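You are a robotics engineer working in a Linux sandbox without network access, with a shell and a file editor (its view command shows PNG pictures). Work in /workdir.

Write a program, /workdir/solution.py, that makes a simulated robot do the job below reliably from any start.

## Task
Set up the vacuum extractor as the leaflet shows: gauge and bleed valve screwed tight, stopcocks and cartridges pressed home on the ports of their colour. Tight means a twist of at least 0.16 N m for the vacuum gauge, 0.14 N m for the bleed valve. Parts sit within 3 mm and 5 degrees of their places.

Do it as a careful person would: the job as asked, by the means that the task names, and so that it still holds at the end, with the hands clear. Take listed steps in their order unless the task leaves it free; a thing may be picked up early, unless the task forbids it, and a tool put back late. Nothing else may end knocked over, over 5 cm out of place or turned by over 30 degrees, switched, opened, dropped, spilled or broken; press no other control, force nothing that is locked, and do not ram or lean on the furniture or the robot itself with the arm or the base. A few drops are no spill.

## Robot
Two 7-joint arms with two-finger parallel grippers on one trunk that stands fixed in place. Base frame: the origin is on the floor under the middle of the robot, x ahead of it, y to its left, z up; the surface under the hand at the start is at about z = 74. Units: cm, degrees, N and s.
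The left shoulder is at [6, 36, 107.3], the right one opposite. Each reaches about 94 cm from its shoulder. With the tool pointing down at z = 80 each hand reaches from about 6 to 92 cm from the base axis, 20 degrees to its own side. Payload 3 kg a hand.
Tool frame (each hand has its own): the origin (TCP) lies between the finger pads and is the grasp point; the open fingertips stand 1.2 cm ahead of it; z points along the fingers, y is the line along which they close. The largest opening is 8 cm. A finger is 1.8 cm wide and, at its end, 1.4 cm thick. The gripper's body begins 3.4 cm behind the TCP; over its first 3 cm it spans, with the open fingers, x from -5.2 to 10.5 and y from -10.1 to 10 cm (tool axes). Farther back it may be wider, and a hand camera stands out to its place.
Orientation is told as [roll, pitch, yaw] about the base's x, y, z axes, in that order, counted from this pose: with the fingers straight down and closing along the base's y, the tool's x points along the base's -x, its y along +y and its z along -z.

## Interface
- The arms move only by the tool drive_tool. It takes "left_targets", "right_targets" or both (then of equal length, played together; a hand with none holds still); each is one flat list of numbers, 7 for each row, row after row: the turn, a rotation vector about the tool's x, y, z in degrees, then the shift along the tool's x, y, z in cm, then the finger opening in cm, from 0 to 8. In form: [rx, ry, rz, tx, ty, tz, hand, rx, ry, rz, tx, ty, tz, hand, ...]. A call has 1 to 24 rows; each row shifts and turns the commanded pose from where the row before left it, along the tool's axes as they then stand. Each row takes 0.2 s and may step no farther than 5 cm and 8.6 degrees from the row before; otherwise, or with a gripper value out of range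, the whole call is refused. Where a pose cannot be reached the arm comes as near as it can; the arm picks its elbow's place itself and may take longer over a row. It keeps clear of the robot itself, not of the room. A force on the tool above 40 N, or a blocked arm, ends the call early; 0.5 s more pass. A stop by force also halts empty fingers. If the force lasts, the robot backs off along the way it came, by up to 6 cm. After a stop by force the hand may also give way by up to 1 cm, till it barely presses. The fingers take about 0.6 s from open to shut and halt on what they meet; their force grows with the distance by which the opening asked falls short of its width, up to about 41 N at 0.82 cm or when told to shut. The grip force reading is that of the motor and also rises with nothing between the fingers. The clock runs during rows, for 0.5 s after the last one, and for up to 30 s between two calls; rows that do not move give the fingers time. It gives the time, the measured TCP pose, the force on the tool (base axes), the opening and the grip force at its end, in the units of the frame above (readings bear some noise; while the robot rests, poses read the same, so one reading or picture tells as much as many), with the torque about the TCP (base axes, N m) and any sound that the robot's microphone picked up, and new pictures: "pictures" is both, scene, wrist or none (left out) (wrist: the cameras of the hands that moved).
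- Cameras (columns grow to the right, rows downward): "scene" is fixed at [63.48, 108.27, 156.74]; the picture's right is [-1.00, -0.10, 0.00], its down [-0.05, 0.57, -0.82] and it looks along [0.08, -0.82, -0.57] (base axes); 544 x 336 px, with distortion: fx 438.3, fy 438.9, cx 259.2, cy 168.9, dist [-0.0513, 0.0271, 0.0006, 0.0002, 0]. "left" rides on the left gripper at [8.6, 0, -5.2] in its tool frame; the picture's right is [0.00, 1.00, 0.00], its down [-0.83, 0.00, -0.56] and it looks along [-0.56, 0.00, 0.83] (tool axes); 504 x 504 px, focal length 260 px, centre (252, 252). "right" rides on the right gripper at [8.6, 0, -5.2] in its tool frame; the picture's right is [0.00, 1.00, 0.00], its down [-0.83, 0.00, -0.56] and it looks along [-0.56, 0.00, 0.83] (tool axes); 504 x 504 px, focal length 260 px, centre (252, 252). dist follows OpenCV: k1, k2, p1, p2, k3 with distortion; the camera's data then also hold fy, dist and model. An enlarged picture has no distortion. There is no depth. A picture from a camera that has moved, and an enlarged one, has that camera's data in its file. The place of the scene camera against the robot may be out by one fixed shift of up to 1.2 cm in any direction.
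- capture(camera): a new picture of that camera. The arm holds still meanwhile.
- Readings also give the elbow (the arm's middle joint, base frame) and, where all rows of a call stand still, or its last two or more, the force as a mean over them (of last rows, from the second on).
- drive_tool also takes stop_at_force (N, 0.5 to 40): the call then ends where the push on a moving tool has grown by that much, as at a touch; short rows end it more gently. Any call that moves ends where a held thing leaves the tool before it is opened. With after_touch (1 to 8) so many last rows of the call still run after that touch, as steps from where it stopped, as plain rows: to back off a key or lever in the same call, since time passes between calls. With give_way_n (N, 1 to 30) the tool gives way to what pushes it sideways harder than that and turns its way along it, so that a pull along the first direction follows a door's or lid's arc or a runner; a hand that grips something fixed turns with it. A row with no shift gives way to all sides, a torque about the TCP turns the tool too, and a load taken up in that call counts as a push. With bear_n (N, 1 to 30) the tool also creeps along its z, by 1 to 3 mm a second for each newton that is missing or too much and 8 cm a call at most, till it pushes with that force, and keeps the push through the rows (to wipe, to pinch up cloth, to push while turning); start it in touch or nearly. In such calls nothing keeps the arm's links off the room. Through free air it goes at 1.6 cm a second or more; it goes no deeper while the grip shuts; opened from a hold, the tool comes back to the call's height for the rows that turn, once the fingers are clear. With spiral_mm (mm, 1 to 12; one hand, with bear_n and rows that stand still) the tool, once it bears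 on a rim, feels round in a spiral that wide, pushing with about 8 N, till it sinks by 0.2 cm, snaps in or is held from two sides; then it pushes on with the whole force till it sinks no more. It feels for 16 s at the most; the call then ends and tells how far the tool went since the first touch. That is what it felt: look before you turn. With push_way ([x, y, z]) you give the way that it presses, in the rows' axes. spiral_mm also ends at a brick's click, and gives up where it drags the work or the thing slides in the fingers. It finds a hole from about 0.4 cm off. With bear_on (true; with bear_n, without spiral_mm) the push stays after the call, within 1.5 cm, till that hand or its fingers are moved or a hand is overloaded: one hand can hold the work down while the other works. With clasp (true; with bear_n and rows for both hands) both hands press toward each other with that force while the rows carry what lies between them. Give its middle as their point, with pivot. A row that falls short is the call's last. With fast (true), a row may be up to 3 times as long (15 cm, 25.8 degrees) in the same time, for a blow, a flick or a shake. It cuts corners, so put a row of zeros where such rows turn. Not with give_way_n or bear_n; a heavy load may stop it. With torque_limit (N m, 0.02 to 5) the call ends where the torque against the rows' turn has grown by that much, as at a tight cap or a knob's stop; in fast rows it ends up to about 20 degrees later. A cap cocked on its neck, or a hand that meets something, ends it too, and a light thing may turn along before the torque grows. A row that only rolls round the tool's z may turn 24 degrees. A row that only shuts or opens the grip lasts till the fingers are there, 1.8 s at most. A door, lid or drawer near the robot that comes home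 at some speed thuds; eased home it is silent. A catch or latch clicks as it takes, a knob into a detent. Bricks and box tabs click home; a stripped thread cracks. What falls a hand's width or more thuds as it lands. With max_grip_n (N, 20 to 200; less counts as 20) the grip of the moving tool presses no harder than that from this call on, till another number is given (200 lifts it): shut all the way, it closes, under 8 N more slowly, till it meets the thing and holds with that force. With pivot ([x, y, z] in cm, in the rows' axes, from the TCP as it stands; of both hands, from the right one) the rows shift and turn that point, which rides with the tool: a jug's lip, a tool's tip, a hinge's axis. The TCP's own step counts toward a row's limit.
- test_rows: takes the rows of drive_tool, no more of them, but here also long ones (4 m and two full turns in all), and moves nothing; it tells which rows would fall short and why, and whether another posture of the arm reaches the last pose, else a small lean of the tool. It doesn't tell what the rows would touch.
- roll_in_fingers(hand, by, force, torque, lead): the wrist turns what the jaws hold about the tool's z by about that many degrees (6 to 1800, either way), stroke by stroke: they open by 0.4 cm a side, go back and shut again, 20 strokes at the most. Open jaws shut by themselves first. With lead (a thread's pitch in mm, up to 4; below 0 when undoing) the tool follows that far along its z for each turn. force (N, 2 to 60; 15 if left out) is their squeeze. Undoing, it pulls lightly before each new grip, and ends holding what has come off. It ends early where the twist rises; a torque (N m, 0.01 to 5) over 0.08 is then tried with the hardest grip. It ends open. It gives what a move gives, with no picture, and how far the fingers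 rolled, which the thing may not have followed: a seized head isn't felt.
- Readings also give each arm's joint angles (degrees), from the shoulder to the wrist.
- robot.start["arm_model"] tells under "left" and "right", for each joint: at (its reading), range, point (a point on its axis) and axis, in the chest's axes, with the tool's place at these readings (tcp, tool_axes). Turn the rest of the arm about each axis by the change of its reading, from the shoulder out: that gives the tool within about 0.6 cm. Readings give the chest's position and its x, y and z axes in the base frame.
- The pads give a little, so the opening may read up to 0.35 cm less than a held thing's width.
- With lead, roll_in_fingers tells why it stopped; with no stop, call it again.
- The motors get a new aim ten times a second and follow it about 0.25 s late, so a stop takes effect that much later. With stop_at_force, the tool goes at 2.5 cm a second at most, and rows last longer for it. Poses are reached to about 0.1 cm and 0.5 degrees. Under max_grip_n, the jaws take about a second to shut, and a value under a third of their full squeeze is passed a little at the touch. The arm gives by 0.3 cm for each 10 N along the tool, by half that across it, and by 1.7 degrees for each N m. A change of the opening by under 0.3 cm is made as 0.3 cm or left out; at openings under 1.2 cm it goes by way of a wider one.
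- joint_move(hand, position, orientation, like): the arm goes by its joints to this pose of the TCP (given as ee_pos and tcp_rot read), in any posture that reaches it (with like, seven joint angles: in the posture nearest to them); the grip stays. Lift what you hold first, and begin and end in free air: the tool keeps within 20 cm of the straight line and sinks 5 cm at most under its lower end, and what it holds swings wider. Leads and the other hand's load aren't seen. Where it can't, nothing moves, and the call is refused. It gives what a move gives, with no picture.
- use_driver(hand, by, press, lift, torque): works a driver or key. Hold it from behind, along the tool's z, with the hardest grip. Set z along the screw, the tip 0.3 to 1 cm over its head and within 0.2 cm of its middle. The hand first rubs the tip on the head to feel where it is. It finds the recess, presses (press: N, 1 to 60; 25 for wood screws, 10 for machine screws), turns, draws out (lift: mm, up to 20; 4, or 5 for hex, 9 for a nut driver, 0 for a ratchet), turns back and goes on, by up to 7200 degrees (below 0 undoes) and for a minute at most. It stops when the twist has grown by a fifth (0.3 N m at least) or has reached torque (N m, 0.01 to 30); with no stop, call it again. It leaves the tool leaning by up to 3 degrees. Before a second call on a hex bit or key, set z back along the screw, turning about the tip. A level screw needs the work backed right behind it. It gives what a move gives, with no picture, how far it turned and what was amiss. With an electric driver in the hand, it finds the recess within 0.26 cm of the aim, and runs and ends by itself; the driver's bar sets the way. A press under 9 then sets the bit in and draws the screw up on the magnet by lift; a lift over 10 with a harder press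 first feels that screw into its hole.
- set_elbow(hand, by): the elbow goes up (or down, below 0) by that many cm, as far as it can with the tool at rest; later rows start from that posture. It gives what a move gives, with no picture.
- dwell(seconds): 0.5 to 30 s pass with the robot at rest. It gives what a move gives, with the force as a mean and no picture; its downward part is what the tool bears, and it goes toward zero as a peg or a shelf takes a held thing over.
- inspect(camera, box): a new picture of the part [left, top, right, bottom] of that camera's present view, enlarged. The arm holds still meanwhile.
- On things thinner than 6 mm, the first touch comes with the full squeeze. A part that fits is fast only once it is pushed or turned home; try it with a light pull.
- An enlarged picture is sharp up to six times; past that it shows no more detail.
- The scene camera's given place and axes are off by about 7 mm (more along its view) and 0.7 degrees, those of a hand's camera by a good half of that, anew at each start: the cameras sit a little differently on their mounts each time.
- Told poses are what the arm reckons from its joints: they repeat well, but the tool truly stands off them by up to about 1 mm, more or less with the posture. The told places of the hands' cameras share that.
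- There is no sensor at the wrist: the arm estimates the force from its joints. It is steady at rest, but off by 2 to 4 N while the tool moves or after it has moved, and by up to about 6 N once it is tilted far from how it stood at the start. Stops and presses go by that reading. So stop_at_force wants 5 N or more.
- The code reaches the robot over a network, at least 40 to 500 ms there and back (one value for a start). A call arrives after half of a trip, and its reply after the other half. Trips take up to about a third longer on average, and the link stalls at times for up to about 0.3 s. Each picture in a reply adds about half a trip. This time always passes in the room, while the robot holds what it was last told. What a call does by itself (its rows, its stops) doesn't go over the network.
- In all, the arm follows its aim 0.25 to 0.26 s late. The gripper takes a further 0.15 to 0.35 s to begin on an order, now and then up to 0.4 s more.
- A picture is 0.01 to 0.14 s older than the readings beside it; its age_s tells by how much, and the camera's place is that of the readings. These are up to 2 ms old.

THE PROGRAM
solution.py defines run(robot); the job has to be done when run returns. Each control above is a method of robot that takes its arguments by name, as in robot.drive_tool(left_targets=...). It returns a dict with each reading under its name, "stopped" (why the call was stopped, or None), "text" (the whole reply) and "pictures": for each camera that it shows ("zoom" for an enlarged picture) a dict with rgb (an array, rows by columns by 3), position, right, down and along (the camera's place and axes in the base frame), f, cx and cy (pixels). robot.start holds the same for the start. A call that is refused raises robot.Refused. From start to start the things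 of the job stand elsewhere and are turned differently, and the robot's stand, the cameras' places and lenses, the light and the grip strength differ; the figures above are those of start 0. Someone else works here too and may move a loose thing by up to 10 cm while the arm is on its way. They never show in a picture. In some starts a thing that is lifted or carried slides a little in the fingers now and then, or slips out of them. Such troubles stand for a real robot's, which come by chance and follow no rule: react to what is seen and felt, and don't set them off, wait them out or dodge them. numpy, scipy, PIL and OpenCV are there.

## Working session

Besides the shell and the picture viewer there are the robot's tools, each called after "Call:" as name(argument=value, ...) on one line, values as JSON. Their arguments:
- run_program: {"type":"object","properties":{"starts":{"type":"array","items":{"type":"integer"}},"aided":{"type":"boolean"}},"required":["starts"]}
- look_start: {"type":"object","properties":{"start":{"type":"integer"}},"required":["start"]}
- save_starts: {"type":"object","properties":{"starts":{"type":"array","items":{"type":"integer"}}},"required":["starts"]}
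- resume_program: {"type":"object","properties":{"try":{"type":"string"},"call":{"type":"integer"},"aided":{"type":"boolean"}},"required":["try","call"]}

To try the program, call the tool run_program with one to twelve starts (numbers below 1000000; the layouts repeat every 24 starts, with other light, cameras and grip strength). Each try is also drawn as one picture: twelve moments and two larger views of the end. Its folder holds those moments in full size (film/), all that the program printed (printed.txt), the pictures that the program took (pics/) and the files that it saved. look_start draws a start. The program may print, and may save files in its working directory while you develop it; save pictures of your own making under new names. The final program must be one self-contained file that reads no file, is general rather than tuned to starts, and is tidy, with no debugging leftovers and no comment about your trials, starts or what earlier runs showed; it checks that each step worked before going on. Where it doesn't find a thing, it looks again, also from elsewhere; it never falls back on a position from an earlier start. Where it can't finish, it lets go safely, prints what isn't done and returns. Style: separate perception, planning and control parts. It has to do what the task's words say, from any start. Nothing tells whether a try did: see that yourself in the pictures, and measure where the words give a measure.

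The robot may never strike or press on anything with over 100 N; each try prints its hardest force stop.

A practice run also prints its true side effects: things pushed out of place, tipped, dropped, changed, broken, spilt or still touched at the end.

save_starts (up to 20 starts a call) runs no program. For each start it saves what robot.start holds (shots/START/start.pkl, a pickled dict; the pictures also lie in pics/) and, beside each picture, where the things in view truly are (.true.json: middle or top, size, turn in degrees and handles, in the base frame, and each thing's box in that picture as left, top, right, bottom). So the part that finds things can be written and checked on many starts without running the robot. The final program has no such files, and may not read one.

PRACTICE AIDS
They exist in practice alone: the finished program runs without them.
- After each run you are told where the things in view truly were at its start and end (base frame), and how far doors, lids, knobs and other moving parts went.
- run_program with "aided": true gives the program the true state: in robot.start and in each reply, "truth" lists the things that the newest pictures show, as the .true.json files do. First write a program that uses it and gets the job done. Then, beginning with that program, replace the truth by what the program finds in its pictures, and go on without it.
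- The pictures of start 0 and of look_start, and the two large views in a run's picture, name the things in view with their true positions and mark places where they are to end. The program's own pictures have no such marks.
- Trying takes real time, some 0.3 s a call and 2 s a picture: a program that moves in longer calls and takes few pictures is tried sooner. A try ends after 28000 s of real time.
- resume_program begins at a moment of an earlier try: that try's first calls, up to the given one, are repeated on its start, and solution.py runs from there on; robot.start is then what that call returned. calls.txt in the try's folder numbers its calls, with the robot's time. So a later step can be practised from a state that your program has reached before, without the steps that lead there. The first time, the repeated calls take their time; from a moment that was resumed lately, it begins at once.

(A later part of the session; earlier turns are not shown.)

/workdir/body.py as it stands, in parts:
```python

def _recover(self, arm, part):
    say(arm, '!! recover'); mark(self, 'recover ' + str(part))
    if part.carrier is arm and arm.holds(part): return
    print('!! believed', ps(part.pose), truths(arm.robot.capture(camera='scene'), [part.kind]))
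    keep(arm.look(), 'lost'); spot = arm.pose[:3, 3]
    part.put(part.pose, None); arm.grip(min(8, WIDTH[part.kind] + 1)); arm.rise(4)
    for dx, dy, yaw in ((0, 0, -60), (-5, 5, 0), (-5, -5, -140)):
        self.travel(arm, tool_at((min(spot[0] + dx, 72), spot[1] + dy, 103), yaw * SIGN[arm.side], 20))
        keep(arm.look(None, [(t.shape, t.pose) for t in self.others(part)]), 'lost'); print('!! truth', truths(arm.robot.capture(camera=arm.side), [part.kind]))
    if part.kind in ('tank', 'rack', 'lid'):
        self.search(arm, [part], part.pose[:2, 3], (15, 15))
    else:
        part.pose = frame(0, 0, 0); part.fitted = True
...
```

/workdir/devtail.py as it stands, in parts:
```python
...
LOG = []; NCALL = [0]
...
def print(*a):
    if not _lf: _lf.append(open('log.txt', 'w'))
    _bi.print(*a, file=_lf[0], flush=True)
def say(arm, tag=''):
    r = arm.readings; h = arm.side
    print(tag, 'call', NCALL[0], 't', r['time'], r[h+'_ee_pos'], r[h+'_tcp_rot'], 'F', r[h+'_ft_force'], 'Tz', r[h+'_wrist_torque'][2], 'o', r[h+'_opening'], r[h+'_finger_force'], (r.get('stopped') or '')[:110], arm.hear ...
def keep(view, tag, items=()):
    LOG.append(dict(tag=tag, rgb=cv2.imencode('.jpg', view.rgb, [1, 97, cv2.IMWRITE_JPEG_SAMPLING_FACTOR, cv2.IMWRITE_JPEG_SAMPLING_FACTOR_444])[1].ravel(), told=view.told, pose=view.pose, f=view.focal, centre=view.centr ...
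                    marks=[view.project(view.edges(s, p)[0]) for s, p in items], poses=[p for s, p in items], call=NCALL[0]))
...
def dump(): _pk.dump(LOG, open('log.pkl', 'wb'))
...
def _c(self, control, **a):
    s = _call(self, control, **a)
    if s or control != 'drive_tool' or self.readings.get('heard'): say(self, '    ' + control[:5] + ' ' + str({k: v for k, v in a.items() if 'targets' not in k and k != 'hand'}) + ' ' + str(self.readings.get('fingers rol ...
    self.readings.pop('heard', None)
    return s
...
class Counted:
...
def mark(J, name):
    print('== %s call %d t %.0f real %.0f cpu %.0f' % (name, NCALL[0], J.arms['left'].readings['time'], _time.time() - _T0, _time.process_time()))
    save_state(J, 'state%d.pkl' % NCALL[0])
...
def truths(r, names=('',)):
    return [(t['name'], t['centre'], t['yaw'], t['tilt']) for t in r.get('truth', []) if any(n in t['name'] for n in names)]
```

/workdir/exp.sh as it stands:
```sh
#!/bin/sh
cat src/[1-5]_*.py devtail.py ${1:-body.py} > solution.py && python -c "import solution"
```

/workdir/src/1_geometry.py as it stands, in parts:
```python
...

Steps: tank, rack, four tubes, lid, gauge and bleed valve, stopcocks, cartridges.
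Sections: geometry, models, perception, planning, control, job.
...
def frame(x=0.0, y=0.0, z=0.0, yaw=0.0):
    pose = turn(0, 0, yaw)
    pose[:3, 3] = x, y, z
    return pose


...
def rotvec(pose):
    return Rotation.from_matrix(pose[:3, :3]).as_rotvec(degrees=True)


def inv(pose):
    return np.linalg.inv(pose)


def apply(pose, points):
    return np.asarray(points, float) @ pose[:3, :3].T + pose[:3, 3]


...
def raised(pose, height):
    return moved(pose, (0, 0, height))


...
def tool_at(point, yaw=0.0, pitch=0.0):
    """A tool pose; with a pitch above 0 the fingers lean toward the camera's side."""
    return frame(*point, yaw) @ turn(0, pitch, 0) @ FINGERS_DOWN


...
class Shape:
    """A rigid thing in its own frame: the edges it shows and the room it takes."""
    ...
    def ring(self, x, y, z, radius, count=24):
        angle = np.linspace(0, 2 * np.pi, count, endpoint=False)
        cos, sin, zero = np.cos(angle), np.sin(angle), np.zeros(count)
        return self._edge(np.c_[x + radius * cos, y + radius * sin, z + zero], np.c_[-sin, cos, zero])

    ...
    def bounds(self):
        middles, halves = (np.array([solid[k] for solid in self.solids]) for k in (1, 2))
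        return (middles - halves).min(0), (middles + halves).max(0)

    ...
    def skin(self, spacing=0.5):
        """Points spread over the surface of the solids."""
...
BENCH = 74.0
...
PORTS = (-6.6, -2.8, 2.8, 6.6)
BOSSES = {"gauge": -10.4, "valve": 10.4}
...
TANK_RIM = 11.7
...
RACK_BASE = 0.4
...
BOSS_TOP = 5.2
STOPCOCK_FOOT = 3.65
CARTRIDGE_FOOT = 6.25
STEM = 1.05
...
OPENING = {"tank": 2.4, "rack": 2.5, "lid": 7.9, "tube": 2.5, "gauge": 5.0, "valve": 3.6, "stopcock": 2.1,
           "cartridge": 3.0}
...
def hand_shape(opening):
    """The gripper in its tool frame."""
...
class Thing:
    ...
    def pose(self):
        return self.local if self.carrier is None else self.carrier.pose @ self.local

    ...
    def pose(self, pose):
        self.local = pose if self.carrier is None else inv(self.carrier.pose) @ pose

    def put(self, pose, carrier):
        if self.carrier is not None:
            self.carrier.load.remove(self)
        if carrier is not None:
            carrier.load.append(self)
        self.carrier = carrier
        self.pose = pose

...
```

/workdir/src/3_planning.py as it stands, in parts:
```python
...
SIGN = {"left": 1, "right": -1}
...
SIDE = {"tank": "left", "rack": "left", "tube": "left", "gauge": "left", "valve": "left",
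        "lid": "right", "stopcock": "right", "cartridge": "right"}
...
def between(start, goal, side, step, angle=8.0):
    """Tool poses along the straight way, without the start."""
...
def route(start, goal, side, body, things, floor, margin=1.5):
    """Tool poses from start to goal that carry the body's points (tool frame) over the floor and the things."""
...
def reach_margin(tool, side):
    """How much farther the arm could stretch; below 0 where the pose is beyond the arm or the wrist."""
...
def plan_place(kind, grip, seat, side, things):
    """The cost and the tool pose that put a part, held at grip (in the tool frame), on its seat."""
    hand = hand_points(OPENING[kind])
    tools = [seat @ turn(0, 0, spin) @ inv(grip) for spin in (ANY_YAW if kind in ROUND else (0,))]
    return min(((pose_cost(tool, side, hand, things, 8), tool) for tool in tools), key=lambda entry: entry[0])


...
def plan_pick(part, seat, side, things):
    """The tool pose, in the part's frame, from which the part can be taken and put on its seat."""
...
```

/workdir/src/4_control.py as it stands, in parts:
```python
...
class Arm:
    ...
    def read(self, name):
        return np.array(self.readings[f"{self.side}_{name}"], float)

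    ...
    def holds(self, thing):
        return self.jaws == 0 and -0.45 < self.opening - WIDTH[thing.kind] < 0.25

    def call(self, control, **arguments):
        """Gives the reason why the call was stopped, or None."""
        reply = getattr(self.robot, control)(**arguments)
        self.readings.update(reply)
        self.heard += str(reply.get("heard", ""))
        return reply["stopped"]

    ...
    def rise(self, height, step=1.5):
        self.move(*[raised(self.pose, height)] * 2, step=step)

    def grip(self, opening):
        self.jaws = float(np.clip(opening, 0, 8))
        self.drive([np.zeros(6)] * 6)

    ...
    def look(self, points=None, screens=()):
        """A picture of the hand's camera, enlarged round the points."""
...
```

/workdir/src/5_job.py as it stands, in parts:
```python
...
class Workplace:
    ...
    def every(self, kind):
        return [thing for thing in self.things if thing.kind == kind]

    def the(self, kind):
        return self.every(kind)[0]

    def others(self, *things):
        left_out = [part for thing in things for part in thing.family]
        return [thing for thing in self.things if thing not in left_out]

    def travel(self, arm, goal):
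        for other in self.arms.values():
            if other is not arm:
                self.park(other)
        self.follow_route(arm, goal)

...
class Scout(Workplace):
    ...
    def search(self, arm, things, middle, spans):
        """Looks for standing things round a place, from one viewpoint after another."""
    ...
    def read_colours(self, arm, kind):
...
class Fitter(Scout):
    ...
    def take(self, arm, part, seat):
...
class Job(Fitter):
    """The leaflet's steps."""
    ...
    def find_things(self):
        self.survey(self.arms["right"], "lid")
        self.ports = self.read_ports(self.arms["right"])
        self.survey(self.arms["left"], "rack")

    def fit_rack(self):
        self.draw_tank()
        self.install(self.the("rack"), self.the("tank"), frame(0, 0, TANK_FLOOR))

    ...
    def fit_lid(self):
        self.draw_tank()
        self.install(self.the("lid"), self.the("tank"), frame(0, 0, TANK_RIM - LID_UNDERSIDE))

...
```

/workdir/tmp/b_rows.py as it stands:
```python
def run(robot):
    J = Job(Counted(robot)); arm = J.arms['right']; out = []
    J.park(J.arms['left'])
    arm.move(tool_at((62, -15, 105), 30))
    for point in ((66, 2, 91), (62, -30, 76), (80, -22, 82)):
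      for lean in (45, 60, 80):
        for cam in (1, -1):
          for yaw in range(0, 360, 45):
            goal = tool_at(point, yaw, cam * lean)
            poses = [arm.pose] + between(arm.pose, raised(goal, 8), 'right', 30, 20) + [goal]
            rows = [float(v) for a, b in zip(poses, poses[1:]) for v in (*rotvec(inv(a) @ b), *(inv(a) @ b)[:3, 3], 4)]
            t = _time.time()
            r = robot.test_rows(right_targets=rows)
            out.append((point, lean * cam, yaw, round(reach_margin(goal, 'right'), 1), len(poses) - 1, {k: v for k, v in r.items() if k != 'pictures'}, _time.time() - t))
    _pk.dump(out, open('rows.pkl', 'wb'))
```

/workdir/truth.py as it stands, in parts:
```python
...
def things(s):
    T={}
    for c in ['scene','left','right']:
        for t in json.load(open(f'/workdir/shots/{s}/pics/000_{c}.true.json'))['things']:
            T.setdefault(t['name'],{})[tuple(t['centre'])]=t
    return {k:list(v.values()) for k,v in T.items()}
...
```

```bash
cd /workdir && cat > tmp/b_drop.py <<'E'

DROPS = []
def drop(J, part, base, seat, rng):
    arm = J.arms[SIDE[part.kind]]; robot = arm.robot
    for _ in range(3):
        try:
            hold = plan_pick(part, base.pose @ seat, arm.side, J.others(part)); J.take(arm, part, base.pose @ seat); break
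        except Trouble as t: print(t); part.put(part.pose, part.carrier if part.carrier is not arm else None)
    else: return
    tool = raised(plan_place(part.kind, part.local, base.pose @ seat, arm.side, J.others(part))[1], 4)
    body = np.vstack([hand_shape(2).skin(1.2), apply(part.local, part.shape.skin(1.0))])
    poses = [arm.pose]
    for goal in route(arm.pose, tool, arm.side, body, J.others(part), BENCH + TANK_RIM + 1.5): poses += between(poses[-1], goal, arm.side, 4.0)
    k = int(rng.integers(0, 9)); poses = poses[:k + 4]
    rows = [float(v) for i, (a, b) in enumerate(zip(poses, poses[1:])) for v in (*rotvec(inv(a) @ b), *(inv(a) @ b)[:3, 3], 0 if i < k else OPENING[part.kind])]
    part.put(part.pose, None); arm.jaws = OPENING[part.kind]
    arm.call('drive_tool', **{arm.side + '_targets': rows}); spot = arm.pose[:3, 3]
    J.things.remove(part)
    rec = dict(kind=part.kind, colour=part.colour, k=k, spot=spot, things=[(t.kind, t.pose) for t in J.things], views=[], side=arm.side, earlier=[d['truth'] for d in DROPS if d['truth']])
    def shot(points=None):
        keep(arm.look(points, [(t.shape, t.pose) for t in J.things]), 'drop ' + str(part)); rec['views'].append(len(LOG) - 1)
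    sign = SIGN[arm.side]; T = []
    for dx, yaw in ((0, 0), (-3, -90)):
        J.travel(arm, tool_at((70 + dx, sign * np.clip(sign * spot[1], 8, 40), 109), yaw * sign, 15)); shot()
        T += truths(robot.capture(camera=arm.side), [part.kind])
    T += truths(robot.capture(camera='scene'), [part.kind])
    known = [apply(t.pose, (0, 0, t.shape.bounds[1][2] / 2)) for t in J.things if t.kind == part.kind] + [d['truth'][1] for d in DROPS if d['truth'] and d['kind'] == part.kind]
    new = [t for t in T if (part.colour is None or part.colour in t[0]) and all(np.linalg.norm(np.subtract(t[1], q)) > 1 for q in known)]
    rec['truth'] = new[0] if new else None; DROPS.append(rec)
    print('DROP', part, 'k', k, 'at', spot.round(0), rec['truth'])
    if new and new[0][1][2] > 73:
        c = np.array(new[0][1]) + np.r_[rng.normal(0, 0.7, 2), 0]
        for yaw in (-20, -110):
            tool = tool_at((c[0], c[1], max(c[2] + 14, 92)), yaw * sign)
            if reach_margin(tool, arm.side) < 1: tool = tool_at((c[0] - 7, c[1], max(c[2] + 14, 92)), yaw * sign, -15)
            if reach_margin(tool, arm.side) > 0.5:
                J.travel(arm, tool); shot(c + Shape().ring(0, 0, 0, 7).points)

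def run(robot):
    J = Job(Counted(robot)); rng = np.random.default_rng(int(abs(robot.start['left_ee_pos'][0]) * 1000))
    try:
        J.find_things(); J.fit_rack()
        for tube, x in zip(J.every('tube'), PORTS): drop(J, tube, J.the('rack'), frame(x, 0, RACK_BASE), rng)
        J.fit_lid()
        for kind, x in BOSSES.items(): drop(J, J.the(kind), J.the('lid'), frame(x, 0, BOSS_TOP - STEM), rng)
        for kind, z in (('stopcock', STOPCOCK_FOOT), ('cartridge', CARTRIDGE_FOOT)):
            J.read_colours(J.arms['right'], kind)
            for part in sorted(J.every(kind), key=lambda part: J.ports[part.colour])[:3]: drop(J, part, J.the('lid'), frame(J.ports[part.colour], 0, z), rng)
    except Exception:
        print(_tb.format_exc()[-700:])
    finally: dump(); _pk.dump(DROPS, open('drops.pkl', 'wb'))
E
python - <<'E'
s=open('/workdir/devtail.py').read()
s=s[:s.index("def _recover(self")]
s+='''def _recover(self, arm, part):
    say(arm, '!! recover'); mark(self, 'recover ' + str(part))
    if part.carrier is arm and arm.holds(part): return
    part.put(part.pose, None); arm.grip(OPENING[part.kind]); arm.rise(4)
    self.search(arm, [part], part.pose[:2, 3], (15, 15))
Job.recover = _recover
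'''
open('/workdir/devtail.py','w').write(s)
E
./exp.sh tmp/b_drop.py
```

```text
Traceback (most recent call last):
  File "<stdin>", line 2, in <module>
ValueError: substring not found
```

Call:
run_program(starts=[25,31,35,41,36,38], aided=true)

```text
start 25: the program ran to its end; ended at 822 s after 437 calls; force stops 0; side effects: none; picture: runs/022_start25/film.png
truly, at the start (base frame, cm): extractor tank middle [78.9, 7.4, 79.8], turned -98.0 degrees; collection rack middle [60.9, 24.0, 79.0], turned -87.0 degrees; collection tube middle [81.1, 39.4, 79.3], turned -58.0 degrees; collection tube middle [83.5, 35.6, 79.3], turned -58.0 degrees; collection tube middle [85.8, 31.7, 79.3], turned -58.0 degrees; collection tube middle [88.2, 27.9, 79.3], turned -58.0 degrees; extractor lid middle [58.5, -18.9, 76.6], turned -89.0 degrees; vacuum gauge middle [69.3, 25.7, 76.5], turned -95.0 degrees; bleed valve middle [68.7, 19.7, 76.4], turned -95.0 degrees; red stopcock middle [72.9, -17.5, 76.3], turned -66.0 degrees; yellow stopcock middle [69.2, -9.3, 76.3], turned -66.0 degrees; green stopcock middle [74.8, -21.6, 76.3], turned -66.0 degrees; blue stopcock middle [71.1, -13.4, 76.3], turned -66.0 degrees; red extraction cartridge middle [83.7, -19.6, 78.2], turned -81.0 degrees; yellow extraction cartridge middle [85.1, -28.5, 78.2], turned -81.0 degrees; green extraction cartridge middle [82.9, -15.2, 78.2], turned -81.0 degrees
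truly, at the end (base frame, cm): extractor tank middle [59.7, 8.1, 79.8], turned -80.0 degrees; collection rack middle [59.7, 8.0, 80.0], turned -80.0 degrees; collection tube middle [80.5, 24.7, 78.8], turned -46.0 degrees; collection tube middle [85.0, 21.2, 74.8], turned 43.0 degrees; collection tube middle [61.6, 13.6, 76.2], turned 10.0 degrees; extractor lid middle [59.7, 8.0, 85.9], turned -80.0 degrees; vacuum gauge middle [58.0, 23.4, 75.9], turned -53.0 degrees; bleed valve middle [64.5, 17.7, 75.1], turned 67.0 degrees; red stopcock middle [71.1, -18.7, 75.1], turned -79.0 degrees; yellow stopcock middle [62.8, 1.1, 87.2], turned -128.0 degrees; green stopcock middle [71.8, -20.8, 75.7], turned -161.0 degrees; blue stopcock middle [71.1, -13.4, 76.3], turned -66.0 degrees; red extraction cartridge middle [74.8, 11.7, 74.9], turned -175.0 degrees; yellow extraction cartridge middle [83.9, -27.7, 79.3], turned -86.0 degrees; green extraction cartridge middle [70.2, -5.9, 74.9], turned -90.0 degrees; blue extraction cartridge middle [84.4, -24.1, 78.2], turned -81.0 degrees

start 31: the program ran to its end; ended at 704 s after 341 calls; force stops 0; side effects: none; picture: runs/022_start31/film.png
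truly, at the start (base frame, cm): extractor tank middle [70.0, 5.6, 79.8], turned -66.0 degrees; collection rack middle [66.4, 33.0, 79.0], turned -90.0 degrees; collection tube middle [86.3, 34.1, 79.3], turned -93.0 degrees; collection tube middle [86.1, 29.6, 79.3], turned -93.0 degrees; collection tube middle [85.9, 25.1, 79.3], turned -93.0 degrees; collection tube middle [85.6, 20.6, 79.3], turned -93.0 degrees; extractor lid middle [60.4, -23.7, 76.6], turned -94.0 degrees; vacuum gauge middle [74.4, 31.1, 76.5], turned -63.0 degrees; bleed valve middle [77.1, 25.7, 76.4], turned -63.0 degrees; red stopcock middle [74.3, -23.4, 76.3], turned -64.0 degrees; yellow stopcock middle [70.4, -15.3, 76.3], turned -64.0 degrees; green stopcock middle [76.3, -27.5, 76.3], turned -64.0 degrees; blue stopcock middle [72.4, -19.3, 76.3], turned -64.0 degrees; red extraction cartridge middle [82.4, -19.6, 78.2], turned -91.0 degrees; yellow extraction cartridge middle [82.2, -28.6, 78.2], turned -91.0 degrees; green extraction cartridge middle [82.4, -15.1, 78.2], turned -91.0 degrees
truly, at the end (base frame, cm): extractor tank middle [67.9, 6.1, 79.8], turned -70.0 degrees; collection rack middle [67.8, 6.2, 80.0], turned -70.0 degrees; collection tube middle [80.5, 24.5, 74.8], turned 150.0 degrees; collection tube middle [80.0, 19.3, 74.8], turned 152.0 degrees; collection tube middle [85.9, 25.1, 79.3], turned -92.0 degrees; collection tube middle [84.7, 19.5, 82.3], turned -84.0 degrees; extractor lid middle [67.9, 6.2, 85.9], turned -70.0 degrees; vacuum gauge middle [72.1, 36.5, 75.9], turned 109.0 degrees; bleed valve middle [75.6, 1.2, 75.8], turned 59.0 degrees; red stopcock middle [77.0, -6.9, 74.5], turned 116.0 degrees; yellow stopcock middle [63.9, -8.7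, 74.5], turned -58.0 degrees; green stopcock middle [76.3, -27.5, 76.3], turned -65.0 degrees; blue stopcock middle [72.4, -19.3, 76.3], turned -64.0 degrees; red extraction cartridge middle [63.5, -28.3, 74.9], turned -73.0 degrees; yellow extraction cartridge middle [77.2, -32.5, 74.9], turned 13.0 degrees; green extraction cartridge middle [78.9, -13.6, 77.3], turned -101.0 degrees

start 35: the program ran to its end; ended at 596 s after 326 calls; force stops 0; side effects: none; picture: runs/022_start35/film.png
truly, at the start (base frame, cm): extractor tank middle [79.6, 5.1, 79.8], turned -71.0 degrees; collection rack middle [60.0, 37.0, 79.0], turned -88.0 degrees; collection tube middle [78.4, 43.1, 79.3], turned -79.0 degrees; collection tube middle [79.2, 38.6, 79.3], turned -79.0 degrees; collection tube middle [80.1, 34.2, 79.3], turned -79.0 degrees; collection tube middle [80.9, 29.8, 79.3], turned -79.0 degrees; extractor lid middle [61.1, -12.7, 76.6], turned -78.0 degrees; vacuum gauge middle [69.4, 30.1, 76.5], turned -101.0 degrees; bleed valve middle [68.2, 24.2, 76.4], turned -101.0 degrees; red stopcock middle [70.9, -25.0, 76.3], turned -95.0 degrees; yellow stopcock middle [71.7, -16.0, 76.3], turned -95.0 degrees; green stopcock middle [70.5, -29.5, 76.3], turned -95.0 degrees; blue stopcock middle [71.3, -20.5, 76.3], turned -95.0 degrees; red extraction cartridge middle [84.6, -17.0, 78.2], turned -102.0 degrees; yellow extraction cartridge middle [82.7, -25.8, 78.2], turned -102.0 degrees; green extraction cartridge middle [85.6, -12.6, 78.2], turned -102.0 degrees
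truly, at the end (base frame, cm): extractor tank middle [67.9, 4.8, 79.8], turned -70.0 degrees; collection rack middle [67.8, 4.8, 80.0], turned -70.0 degrees; collection tube middle [78.4, 43.0, 79.3], turned -90.0 degrees; collection tube middle [79.2, 38.6, 79.3], turned -79.0 degrees; collection tube middle [80.0, 34.2, 79.3], turned -79.0 degrees; collection tube middle [80.8, 29.8, 79.3], turned -83.0 degrees; extractor lid middle [67.8, 4.8, 85.9], turned -70.0 degrees; vacuum gauge middle [69.3, 30.1, 76.5], turned -102.0 degrees; bleed valve middle [85.1, 28.7, 75.1], turned -2.0 degrees; red stopcock middle [71.0, -25.0, 76.3], turned -97.0 degrees; yellow stopcock middle [68.8, -9.1, 74.8], turned 140.0 degrees; green stopcock middle [69.6, -20.7, 75.0], turned 1.0 degrees; blue stopcock middle [71.4, -20.5, 76.3], turned -97.0 degrees; red extraction cartridge middle [72.0, -9.5, 75.6], turned -126.0 degrees; yellow extraction cartridge middle [86.0, -30.2, 74.9], turned -75.0 degrees; green extraction cartridge middle [84.7, -14.3, 78.4], turned -18.0 degrees

start 41: the program ran to its end; ended at 540 s after 321 calls; force stops 0; side effects: none; picture: runs/022_start41/film.png
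truly, at the start (base frame, cm): extractor tank middle [74.7, 5.7, 79.8], turned -109.0 degrees; collection rack middle [61.8, 34.6, 79.0], turned -97.0 degrees; collection tube middle [82.2, 38.5, 79.3], turned -103.0 degrees; collection tube middle [81.2, 34.1, 79.3], turned -103.0 degrees; collection tube middle [80.2, 29.7, 79.3], turned -103.0 degrees; collection tube middle [79.2, 25.3, 79.3], turned -103.0 degrees; extractor lid middle [60.3, -26.3, 76.6], turned -88.0 degrees; vacuum gauge middle [71.9, 28.6, 76.5], turned -95.0 degrees; bleed valve middle [71.4, 22.6, 76.4], turned -95.0 degrees; red stopcock middle [73.7, -20.8, 76.3], turned -94.0 degrees; yellow stopcock middle [74.2, -11.8, 76.3], turned -94.0 degrees; green stopcock middle [73.4, -25.3, 76.3], turned -94.0 degrees; blue stopcock middle [74.0, -16.3, 76.3], turned -94.0 degrees; red extraction cartridge middle [82.0, -22.1, 78.2], turned -86.0 degrees; yellow extraction cartridge middle [82.7, -31.1, 78.2], turned -86.0 degrees; green extraction cartridge middle [81.6, -17.6, 78.2], turned -86.0 degrees
truly, at the end (base frame, cm): extractor tank middle [66.9, 5.0, 79.8], turned -70.0 degrees; collection rack middle [66.9, 5.1, 80.0], turned -70.0 degrees; collection tube middle [82.2, 38.5, 79.3], turned -103.0 degrees; collection tube middle [81.3, 34.1, 79.3], turned -103.0 degrees; collection tube middle [80.2, 29.7, 79.3], turned -100.0 degrees; collection tube middle [79.2, 25.3, 79.3], turned -105.0 degrees; extractor lid middle [67.0, 5.1, 85.9], turned -71.0 degrees; vacuum gauge middle [71.9, 28.6, 76.5], turned -95.0 degrees; bleed valve middle [71.4, 22.6, 76.4], turned -95.0 degrees; red stopcock middle [73.8, -20.7, 76.3], turned -101.0 degrees; yellow stopcock middle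 [74.2, -12.0, 76.3], turned -77.0 degrees; green stopcock middle [71.0, -22.2, 74.5], turned 172.0 degrees; blue stopcock middle [74.0, -16.3, 76.3], turned -93.0 degrees; red extraction cartridge middle [73.9, -8.0, 74.9], turned -89.0 degrees; yellow extraction cartridge middle [77.8, -16.1, 74.9], turned 0.0 degrees; green extraction cartridge middle [74.6, -6.2, 75.6], turned 101.0 degrees

start 36: the program ran to its end; ended at 98 s after 32 calls; force stops 0; side effects: vm tank is still touched; picture: runs/022_start36/film.png
truly, at the start (base frame, cm): extractor tank middle [77.8, 9.3, 79.8], turned -98.0 degrees; collection rack middle [63.8, 29.7, 79.0], turned -95.0 degrees; collection tube middle [88.4, 40.0, 79.3], turned -103.0 degrees; collection tube middle [87.3, 35.6, 79.3], turned -103.0 degrees; collection tube middle [86.3, 31.3, 79.3], turned -103.0 degrees; collection tube middle [85.3, 26.9, 79.3], turned -103.0 degrees; extractor lid middle [59.4, -23.8, 76.6], turned -96.0 degrees; vacuum gauge middle [76.8, 36.1, 76.5], turned -91.0 degrees; bleed valve middle [76.7, 30.1, 76.4], turned -91.0 degrees; red stopcock middle [69.2, -24.3, 76.3], turned -94.0 degrees; yellow stopcock middle [69.9, -15.3, 76.3], turned -94.0 degrees; green stopcock middle [68.9, -28.8, 76.3], turned -94.0 degrees; blue stopcock middle [69.6, -19.8, 76.3], turned -94.0 degrees; red extraction cartridge middle [81.1, -17.1, 78.2], turned -70.0 degrees; yellow extraction cartridge middle [84.1, -25.5, 78.2], turned -70.0 degrees; green extraction cartridge middle [79.6, -12.8, 78.2], turned -70.0 degrees
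truly, at the end (base frame, cm): extractor tank middle [74.3, 3.1, 79.8], turned -99.0 degrees; collection rack middle [63.8, 29.7, 79.0], turned -95.0 degrees; collection tube middle [88.4, 40.0, 79.3], turned -103.0 degrees; collection tube middle [87.3, 35.6, 79.3], turned -103.0 degrees; collection tube middle [86.3, 31.3, 79.3], turned -103.0 degrees; collection tube middle [85.3, 26.9, 79.3], turned -103.0 degrees; extractor lid middle [59.4, -23.8, 76.6], turned -96.0 degrees; vacuum gauge middle [76.8, 36.1, 76.5], turned -91.0 degrees; bleed valve middle [76.7, 30.1, 76.4], turned -91.0 degrees; red stopcock middle [69.2, -24.3, 76.3], turned -94.0 degrees; yellow stopcock middle [69.9, -15.3, 76.3], turned -94.0 degrees; green stopcock middle [68.9, -28.8, 76.3], turned -94.0 degrees; blue stopcock middle [69.6, -19.8, 76.3], turned -94.0 degrees; red extraction cartridge middle [81.1, -17.1, 78.2], turned -70.0 degrees; yellow extraction cartridge middle [84.1, -25.5, 78.2], turned -70.0 degrees; green extraction cartridge middle [79.6, -12.8, 78.2], turned -70.0 degrees

start 38: the program ran to its end; ended at 525 s after 304 calls; force stops 0; side effects: vm gauge on the floor; picture: runs/022_start38/film.png
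truly, at the start (base frame, cm): extractor tank middle [77.8, 2.6, 79.8], turned -109.0 degrees; collection rack middle [65.5, 31.8, 79.0], turned -100.0 degrees; collection tube middle [86.1, 37.4, 79.3], turned -88.0 degrees; collection tube middle [86.2, 32.9, 79.3], turned -88.0 degrees; collection tube middle [86.4, 28.4, 79.3], turned -88.0 degrees; collection tube middle [86.6, 23.9, 79.3], turned -88.0 degrees; extractor lid middle [58.4, -22.5, 76.6], turned -90.0 degrees; vacuum gauge middle [79.2, 25.7, 76.5], turned -113.0 degrees; bleed valve middle [76.8, 20.2, 76.4], turned -113.0 degrees; red stopcock middle [65.7, -20.7, 76.3], turned -92.0 degrees; yellow stopcock middle [66.0, -11.7, 76.3], turned -92.0 degrees; green stopcock middle [65.6, -25.2, 76.3], turned -92.0 degrees; blue stopcock middle [65.9, -16.2, 76.3], turned -92.0 degrees; red extraction cartridge middle [80.7, -21.7, 78.2], turned -86.0 degrees; yellow extraction cartridge middle [81.4, -30.7, 78.2], turned -86.0 degrees; green extraction cartridge middle [80.4, -17.2, 78.2], turned -86.0 degrees
truly, at the end (base frame, cm): extractor tank middle [63.1, 4.9, 79.8], turned -110.0 degrees; collection rack middle [63.2, 5.0, 80.0], turned -110.0 degrees; collection tube middle [86.1, 37.4, 79.3], turned -79.0 degrees; collection tube middle [91.8, 12.2, 74.8], turned 156.0 degrees; collection tube middle [81.1, 15.4, 74.8], turned 1.0 degrees; collection tube middle [76.4, 8.0, 74.8], turned -46.0 degrees; extractor lid middle [63.2, 5.0, 85.9], turned -110.0 degrees; bleed valve middle [77.0, 19.8, 76.6], turned -126.0 degrees; red stopcock middle [65.7, -20.6, 76.3], turned -88.0 degrees; yellow stopcock middle [63.7, -11.7, 75.0], turned -133.0 degrees; green stopcock middle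 [65.5, -25.1, 76.3], turned -94.0 degrees; blue stopcock middle [65.9, -16.2, 76.3], turned -92.0 degrees; red extraction cartridge middle [95.4, -29.0, 74.9], turned -114.0 degrees; yellow extraction cartridge middle [72.2, -10.7, 74.9], turned 84.0 degrees; green extraction cartridge middle [80.3, -17.3, 78.2], turned -74.0 degrees; blue extraction cartridge middle [81.1, -26.2, 78.2], turned -86.0 degrees
```

```bash
cd /workdir; for s in 25 31 35 41 38; do echo "--- $s"; grep -E "DROP|short|slipped|Trace|Error|Trouble|not " runs/022_start$s/log.txt | sed 's/collection //; s/extraction //' | cut -c1-130; done; grep -h -A3 -E "measure_held (rack|lid)" runs/022_*/log.txt | grep -E "inserted|drive" | cut -c1-150
```

```text
--- 25
the rack stopped 10.5 cm short of its seat
the rack stopped 10.7 cm short of its seat
the rack stopped 10.7 cm short of its seat
the rack stopped 8.7 cm short of its seat
the rack stopped 10.7 cm short of its seat
DROP tube k 8 at [80. 19. 97.] ('tube', [80.5, 24.7, 78.8], -47.0, 0)
DROP tube k 7 at [81. 19. 97.] ('tube', [85.0, 21.2, 74.8], 43.0, 90)
DROP tube k 8 at [81. 13. 97.] ('tube', [82.4, 12.1, 76.2], -8.0, 90)
DROP tube k 8 at [81.  9. 97.] ('tube', [79.7, 16.0, 83.9], -31.0, 49)
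the lid stopped 1.2 cm short of its seat
the lid stopped 1.1 cm short of its seat
the lid stopped 1.4 cm short of its seat
the lid stopped 1.5 cm short of its seat
the lid stopped 1.4 cm short of its seat
the lid stopped 1.5 cm short of its seat
the lid stopped 1.4 cm short of its seat
DROP gauge k 4 at [64. 23. 93.] ('vacuum gauge', [58.0, 23.4, 75.9], -53.0, 180)
DROP valve k 0 at [69. 20. 90.] ('bleed valve', [64.5, 17.7, 75.1], 67.0, 69)
DROP red stopcock k 1 at [ 73. -17.  91.] ('red stopcock', [71.1, -18.7, 75.1], -79.0, 95)
DROP yellow stopcock k 7 at [63.  4. 94.] ('yellow stopcock', [62.8, 1.1, 87.2], -128.0, 90)
DROP green stopcock k 1 at [ 75. -22.  91.] ('green stopcock', [71.8, -20.8, 75.7], -161.0, 180)
DROP red cartridge k 7 at [74. -6. 93.] ('red cartridge', [74.8, 11.7, 74.9], -175.0, 87)
DROP yellow cartridge k 0 at [ 85. -29.  93.] ('yellow cartridge', [83.9, -27.7, 79.3], -86.0, 41)
DROP green cartridge k 2 at [ 81. -14.  93.] ('green cartridge', [70.2, -5.9, 74.9], -90.0, 87)
--- 31
DROP tube k 8 at [80. 27. 97.] ('tube', [80.4, 24.5, 74.8], 148.0, 90)
DROP tube k 6 at [81. 24. 97.] ('tube', [80.0, 19.3, 74.8], 152.0, 90)
DROP tube k 1 at [86. 25. 97.] ('tube', [85.9, 25.1, 79.3], -92.0, 0)
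DROP tube k 4 at [84. 18. 97.] ('tube', [84.7, 19.5, 82.3], -84.0, 0)
DROP gauge k 0 at [74. 31. 90.] ('vacuum gauge', [72.1, 36.5, 75.9], 109.0, 180)
DROP valve k 8 at [74.  7. 93.] ('bleed valve', [75.6, 1.2, 75.8], 59.0, 180)
DROP red stopcock k 6 at [ 71. -10.  94.] ('red stopcock', [77.0, -6.9, 74.5], 116.0, 90)
the yellow stopcock slipped from the fingers
DROP yellow stopcock k 4 at [70. -8. 94.] ('yellow stopcock', [63.9, -8.7, 74.5], -58.0, 90)
DROP green stopcock k 0 at [ 77. -27.  91.] ('green stopcock', [76.3, -27.5, 76.3], -64.0, 0)
DROP red cartridge k 3 at [ 80. -15.  93.] ('red cartridge', [63.5, -28.3, 74.9], -73.0, 87)
DROP yellow cartridge k 2 at [ 81. -26.  93.] ('yellow cartridge', [77.2, -32.5, 74.9], 13.0, 87)
DROP green cartridge k 0 at [ 82. -15.  93.] ('green cartridge', [78.9, -13.6, 77.3], -101.0, 132)
--- 35
DROP tube k 0 at [78. 43. 97.] ('tube', [78.4, 43.0, 79.3], -90.0, 0)
DROP tube k 0 at [79. 39. 97.] ('tube', [79.2, 38.6, 79.3], -79.0, 0)
DROP tube k 1 at [80. 34. 97.] ('tube', [80.0, 34.2, 79.3], -79.0, 0)
DROP tube k 0 at [81. 30. 97.] ('tube', [80.8, 29.8, 79.3], -83.0, 0)
DROP gauge k 3 at [68. 26. 90.] ('vacuum gauge', [69.3, 30.1, 76.5], -102.0, 0)
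DROP valve k 6 at [70. 11. 93.] ('bleed valve', [85.1, 28.7, 75.1], -2.0, 69)
DROP red stopcock k 3 at [ 70. -20.  91.] ('red stopcock', [71.0, -25.0, 76.3], -97.0, 0)
DROP yellow stopcock k 5 at [70. -7. 94.] ('yellow stopcock', [71.7, -10.4, 74.5], -21.0, 90)
DROP green stopcock k 5 at [ 70. -19.  91.] ('green stopcock', [69.6, -20.7, 75.0], 1.0, 90)
DROP red cartridge k 5 at [79. -8. 96.] ('red cartridge', [72.0, -9.5, 75.6], -126.0, 99)
DROP yellow cartridge k 0 at [ 83. -26.  93.] ('yellow cartridge', [86.0, -30.2, 74.9], -75.0, 87)
DROP green cartridge k 0 at [ 85. -13.  93.] ('green cartridge', [84.7, -14.3, 78.4], -18.0, 86)
--- 41
DROP tube k 0 at [82. 38. 97.] ('tube', [82.2, 38.5, 79.3], -103.0, 0)
DROP tube k 0 at [81. 34. 97.] ('tube', [81.3, 34.1, 79.3], -103.0, 0)
DROP tube k 1 at [80. 30. 97.] ('tube', [80.2, 29.7, 79.3], -100.0, 0)
DROP tube k 2 at [78. 23. 97.] ('tube', [79.2, 25.3, 79.3], -105.0, 0)
DROP red stopcock k 0 at [ 74. -21.  91.] ('red stopcock', [73.6, -20.7, 76.3], -94.0, 0)
DROP yellow stopcock k 3 at [73. -8. 94.] ('yellow stopcock', [74.3, -11.8, 76.3], -94.0, 0)
DROP green stopcock k 4 at [ 72. -18.  91.] ('green stopcock', [71.0, -22.2, 74.5], 172.0, 90)
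DROP red cartridge k 8 at [73. -6. 96.] ('red cartridge', [73.9, -7.9, 74.9], -92.0, 87)
DROP yellow cartridge k 6 at [ 77. -18.  93.] ('yellow cartridge', [78.0, -16.1, 74.9], 0.0, 87)
DROP green cartridge k 6 at [75. -8. 96.] ('green cartridge', [74.6, -6.2, 75.6], 101.0, 71)
--- 38
DROP tube k 3 at [84. 35. 97.] ('tube', [86.1, 37.4, 79.3], -79.0, 0)
DROP tube k 7 at [77. 22. 97.] ('tube', [91.8, 12.2, 74.8], 156.0, 90)
DROP tube k 6 at [78. 20. 97.] ('tube', [81.0, 15.4, 74.8], 0.0, 90)
DROP tube k 8 at [76. 14. 97.] ('tube', [76.4, 8.0, 74.8], -46.0, 90)
DROP gauge k 4 at [74. 21. 90.] ('vacuum gauge', [-34.8, 25.4, 2.0], 26.0, 90)
DROP red stopcock k 0 at [ 66. -21.  91.] ('red stopcock', [65.7, -20.6, 76.3], -88.0, 0)
DROP yellow stopcock k 2 at [66. -9. 93.] ('yellow stopcock', [63.7, -11.7, 75.0], -133.0, 110)
DROP green stopcock k 3 at [ 65. -20.  91.] ('green stopcock', [65.5, -25.1, 76.3], -94.0, 0)
DROP red cartridge k 2 at [ 80. -19.  93.] ('red cartridge', [95.4, -29.0, 74.9], -114.0, 87)
DROP yellow cartridge k 8 at [ 73. -13.  93.] ('yellow cartridge', [72.2, -10.7, 74.9], 84.0, 87)
DROP green cartridge k 3 at [ 77. -14.  93.] ('green cartridge', [80.3, -17.3, 78.2], -74.0, 5)
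    drive {'stop_at_force': 8}  call 46 t 115.2 [79.1, 7.39, 94.91] [0.8, 2.4, -7.1] F [1.9, -2.1, 1.3] Tz -0.06 o 1.34 38.2 stopped in row 5 (left ha
    inserted (-0.36 -0.35 11.67 | yaw -0.01 tilt 2.87) lean 3 yaw -7 o 1.34
    drive {'stop_at_force': 8}  call 55 t 131.7 [78.81, 7.22, 95.07] [-1.4, -4.8, -7.4] F [1.8, -0.6, 1.6] Tz 0.01 o 1.34 38.5 stopped in row 3 (left 
    inserted (0.17 -0.08 11.65 | yaw -0.35 tilt 3.86) lean 4 yaw -7 o 1.34
    drive {'stop_at_force': 8}  call 64 t 145.1 [78.84, 7.45, 95.09] [1.1, 3.1, -7.5] F [0.6, -1.5, 0.8] Tz 0.1 o 1.34 37.7 stopped in row 5 (left han
    inserted (-0.38 -0.68 11.63 | yaw -0.08 tilt 3.42) lean 3 yaw -8 o 1.34
    drive {'stop_at_force': 8}  call 73 t 162.8 [78.82, 7.67, 93.09] [-3.0, -3.1, -7.6] F [2.2, 0.6, 3.4] Tz -0.1 o 1.5 37.5 stopped in row 7 (left ha
    inserted (-0.00 0.22 11.33 | yaw -0.16 tilt 3.43) lean 3 yaw -8 o 1.34
    drive {'stop_at_force': 8}  call 82 t 176.5 [79.05, 7.3, 95.02] [1.6, 1.8, -7.7] F [0.8, -1.0, 1.9] Tz 0.0 o 1.34 37.6 stopped in row 5 (left hand
    inserted (-0.39 -0.61 11.69 | yaw 0.09 tilt 4.66) lean 3 yaw -8 o 1.34
    inserted (0.04 0.18 0.05 | yaw 0.10 tilt 0.78) lean 4 yaw -8 o 1.34
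    drive {'stop_at_force': 10}  call 204 t 404.8 [60.25, 8.08, 89.19] [0.8, -0.7, 10.6] F [6.0, 1.5, 0.8] Tz 0.06 o 6.88 38.0 stopped in row 4 (right
    inserted (-0.02 -0.01 3.34 | yaw 0.19 tilt 0.42) lean 0 yaw 11 o 6.85
    drive {'stop_at_force': 10}  call 213 t 423.2 [60.16, 7.96, 89.11] [1.9, -2.5, 10.8] F [-0.4, 0.8, 0.2] Tz -0.17 o 6.88 37.9 stopped in row 5 (rig
    inserted (-0.05 0.33 3.34 | yaw -0.10 tilt 1.82) lean 3 yaw 11 o 6.85
    drive {'stop_at_force': 10}  call 222 t 441.0 [59.83, 7.95, 89.46] [2.0, -9.6, 11.1] F [0.9, -0.4, 0.4] Tz 0.15 o 6.88 37.5 stopped in row 3 (righ
    inserted (-0.03 0.09 3.36 | yaw -0.05 tilt 1.73) lean 10 yaw 11 o 6.85
    drive {'stop_at_force': 10}  call 231 t 459.2 [59.8, 7.97, 89.49] [2.0, -11.4, 11.1] F [1.1, 0.4, 1.8] Tz 0.06 o 6.85 37.5 stopped in row 4 (right
    inserted (-0.10 0.14 3.37 | yaw -0.02 tilt 1.61) lean 12 yaw 11 o 6.85
    drive {'stop_at_force': 10}  call 240 t 477.1 [59.72, 7.87, 89.46] [2.3, -12.3, 11.0] F [1.7, 1.5, 0.9] Tz 0.01 o 6.85 38.4 stopped in row 4 (righ
    inserted (-0.10 0.03 3.34 | yaw -0.16 tilt 2.03) lean 13 yaw 11 o 6.85
    drive {'stop_at_force': 10}  call 249 t 495.0 [59.74, 7.91, 89.54] [2.0, -14.4, 10.9] F [0.3, 1.1, 1.1] Tz 0.03 o 6.85 38.0 stopped in row 3 (righ
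    inserted (-0.09 0.16 3.41 | yaw -0.39 tilt 1.87) lean 15 yaw 11 o 6.85
    drive {'stop_at_force': 10}  call 258 t 512.8 [59.71, 7.84, 89.51] [2.2, -15.6, 11.1] F [1.2, 1.4, -0.8] Tz 0.14 o 6.85 38.0 stopped in row 4 (rig
    inserted (-0.03 0.13 3.34 | yaw -0.15 tilt 1.90) lean 16 yaw 11 o 6.85
    inserted (-0.00 0.03 -0.00 | yaw -0.02 tilt 0.17) lean 17 yaw 12 o 6.85
    drive {'stop_at_force': 8}  call 58 t 156.4 [67.94, 6.15, 84.5] [0.0, 0.1, 19.9] F [-1.9, 1.2, -0.8] Tz 0.02 o 1.33 42.4 stopped in row 21 (left h
    inserted (-0.00 0.03 0.05 | yaw 0.04 tilt 0.07) lean 0 yaw 20 o 1.33
    drive {'stop_at_force': 10}  call 161 t 367.2 [67.89, 6.19, 87.98] [-0.1, 0.3, 19.9] F [0.0, -0.8, -1.9] Tz 0.02 o 6.87 42.4 stopped in row 4 (rig
    inserted (-0.05 0.04 0.06 | yaw 0.02 tilt 0.17) lean 0 yaw 20 o 6.87
    drive {'stop_at_force': 8}  call 56 t 139.3 [67.81, 4.77, 84.4] [-0.3, 0.2, 19.9] F [-0.9, 2.1, 1.1] Tz 0.02 o 1.36 27.6 stopped in row 21 (left h
    inserted (0.03 0.04 0.04 | yaw -0.23 tilt 0.14) lean 0 yaw 20 o 1.36
    drive {'stop_at_force': 10}  call 156 t 311.0 [67.77, 4.77, 88.04] [-0.2, 0.6, 20.1] F [2.4, -0.1, -3.1] Tz -0.24 o 6.86 28.1 stopped in row 4 (ri
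    inserted (-0.06 -0.02 -0.06 | yaw -0.17 tilt 0.25) lean 1 yaw 20 o 6.86
    drive {'stop_at_force': 8}  call 56 t 130.6 [63.16, 5.03, 84.38] [-0.2, -0.5, -19.4] F [-1.2, 0.5, 2.0] Tz 0.38 o 1.33 42.8 stopped in row 21 (lef
    inserted (0.04 0.10 0.04 | yaw 0.00 tilt 0.34) lean 1 yaw -19 o 1.33
    inserted (-0.07 0.09 0.03 | yaw -0.05 tilt 0.41) lean 0 yaw -20 o 6.86
    drive {'stop_at_force': 8}  call 56 t 134.0 [67.02, 5.11, 84.52] [-0.1, 0.0, 19.6] F [-0.2, 1.8, 1.0] Tz -0.08 o 1.33 37.2 stopped in row 21 (left
    inserted (-0.03 0.01 0.04 | yaw -0.11 tilt 0.10) lean 0 yaw 20 o 1.33
    drive {'stop_at_force': 10}  call 156 t 294.4 [67.03, 5.05, 88.04] [0.0, 0.7, 18.5] F [-0.2, -1.0, 1.9] Tz 0.18 o 6.85 36.7 stopped in row 4 (righ
    inserted (-0.04 0.00 0.03 | yaw -0.28 tilt 0.16) lean 1 yaw 18 o 6.85
```

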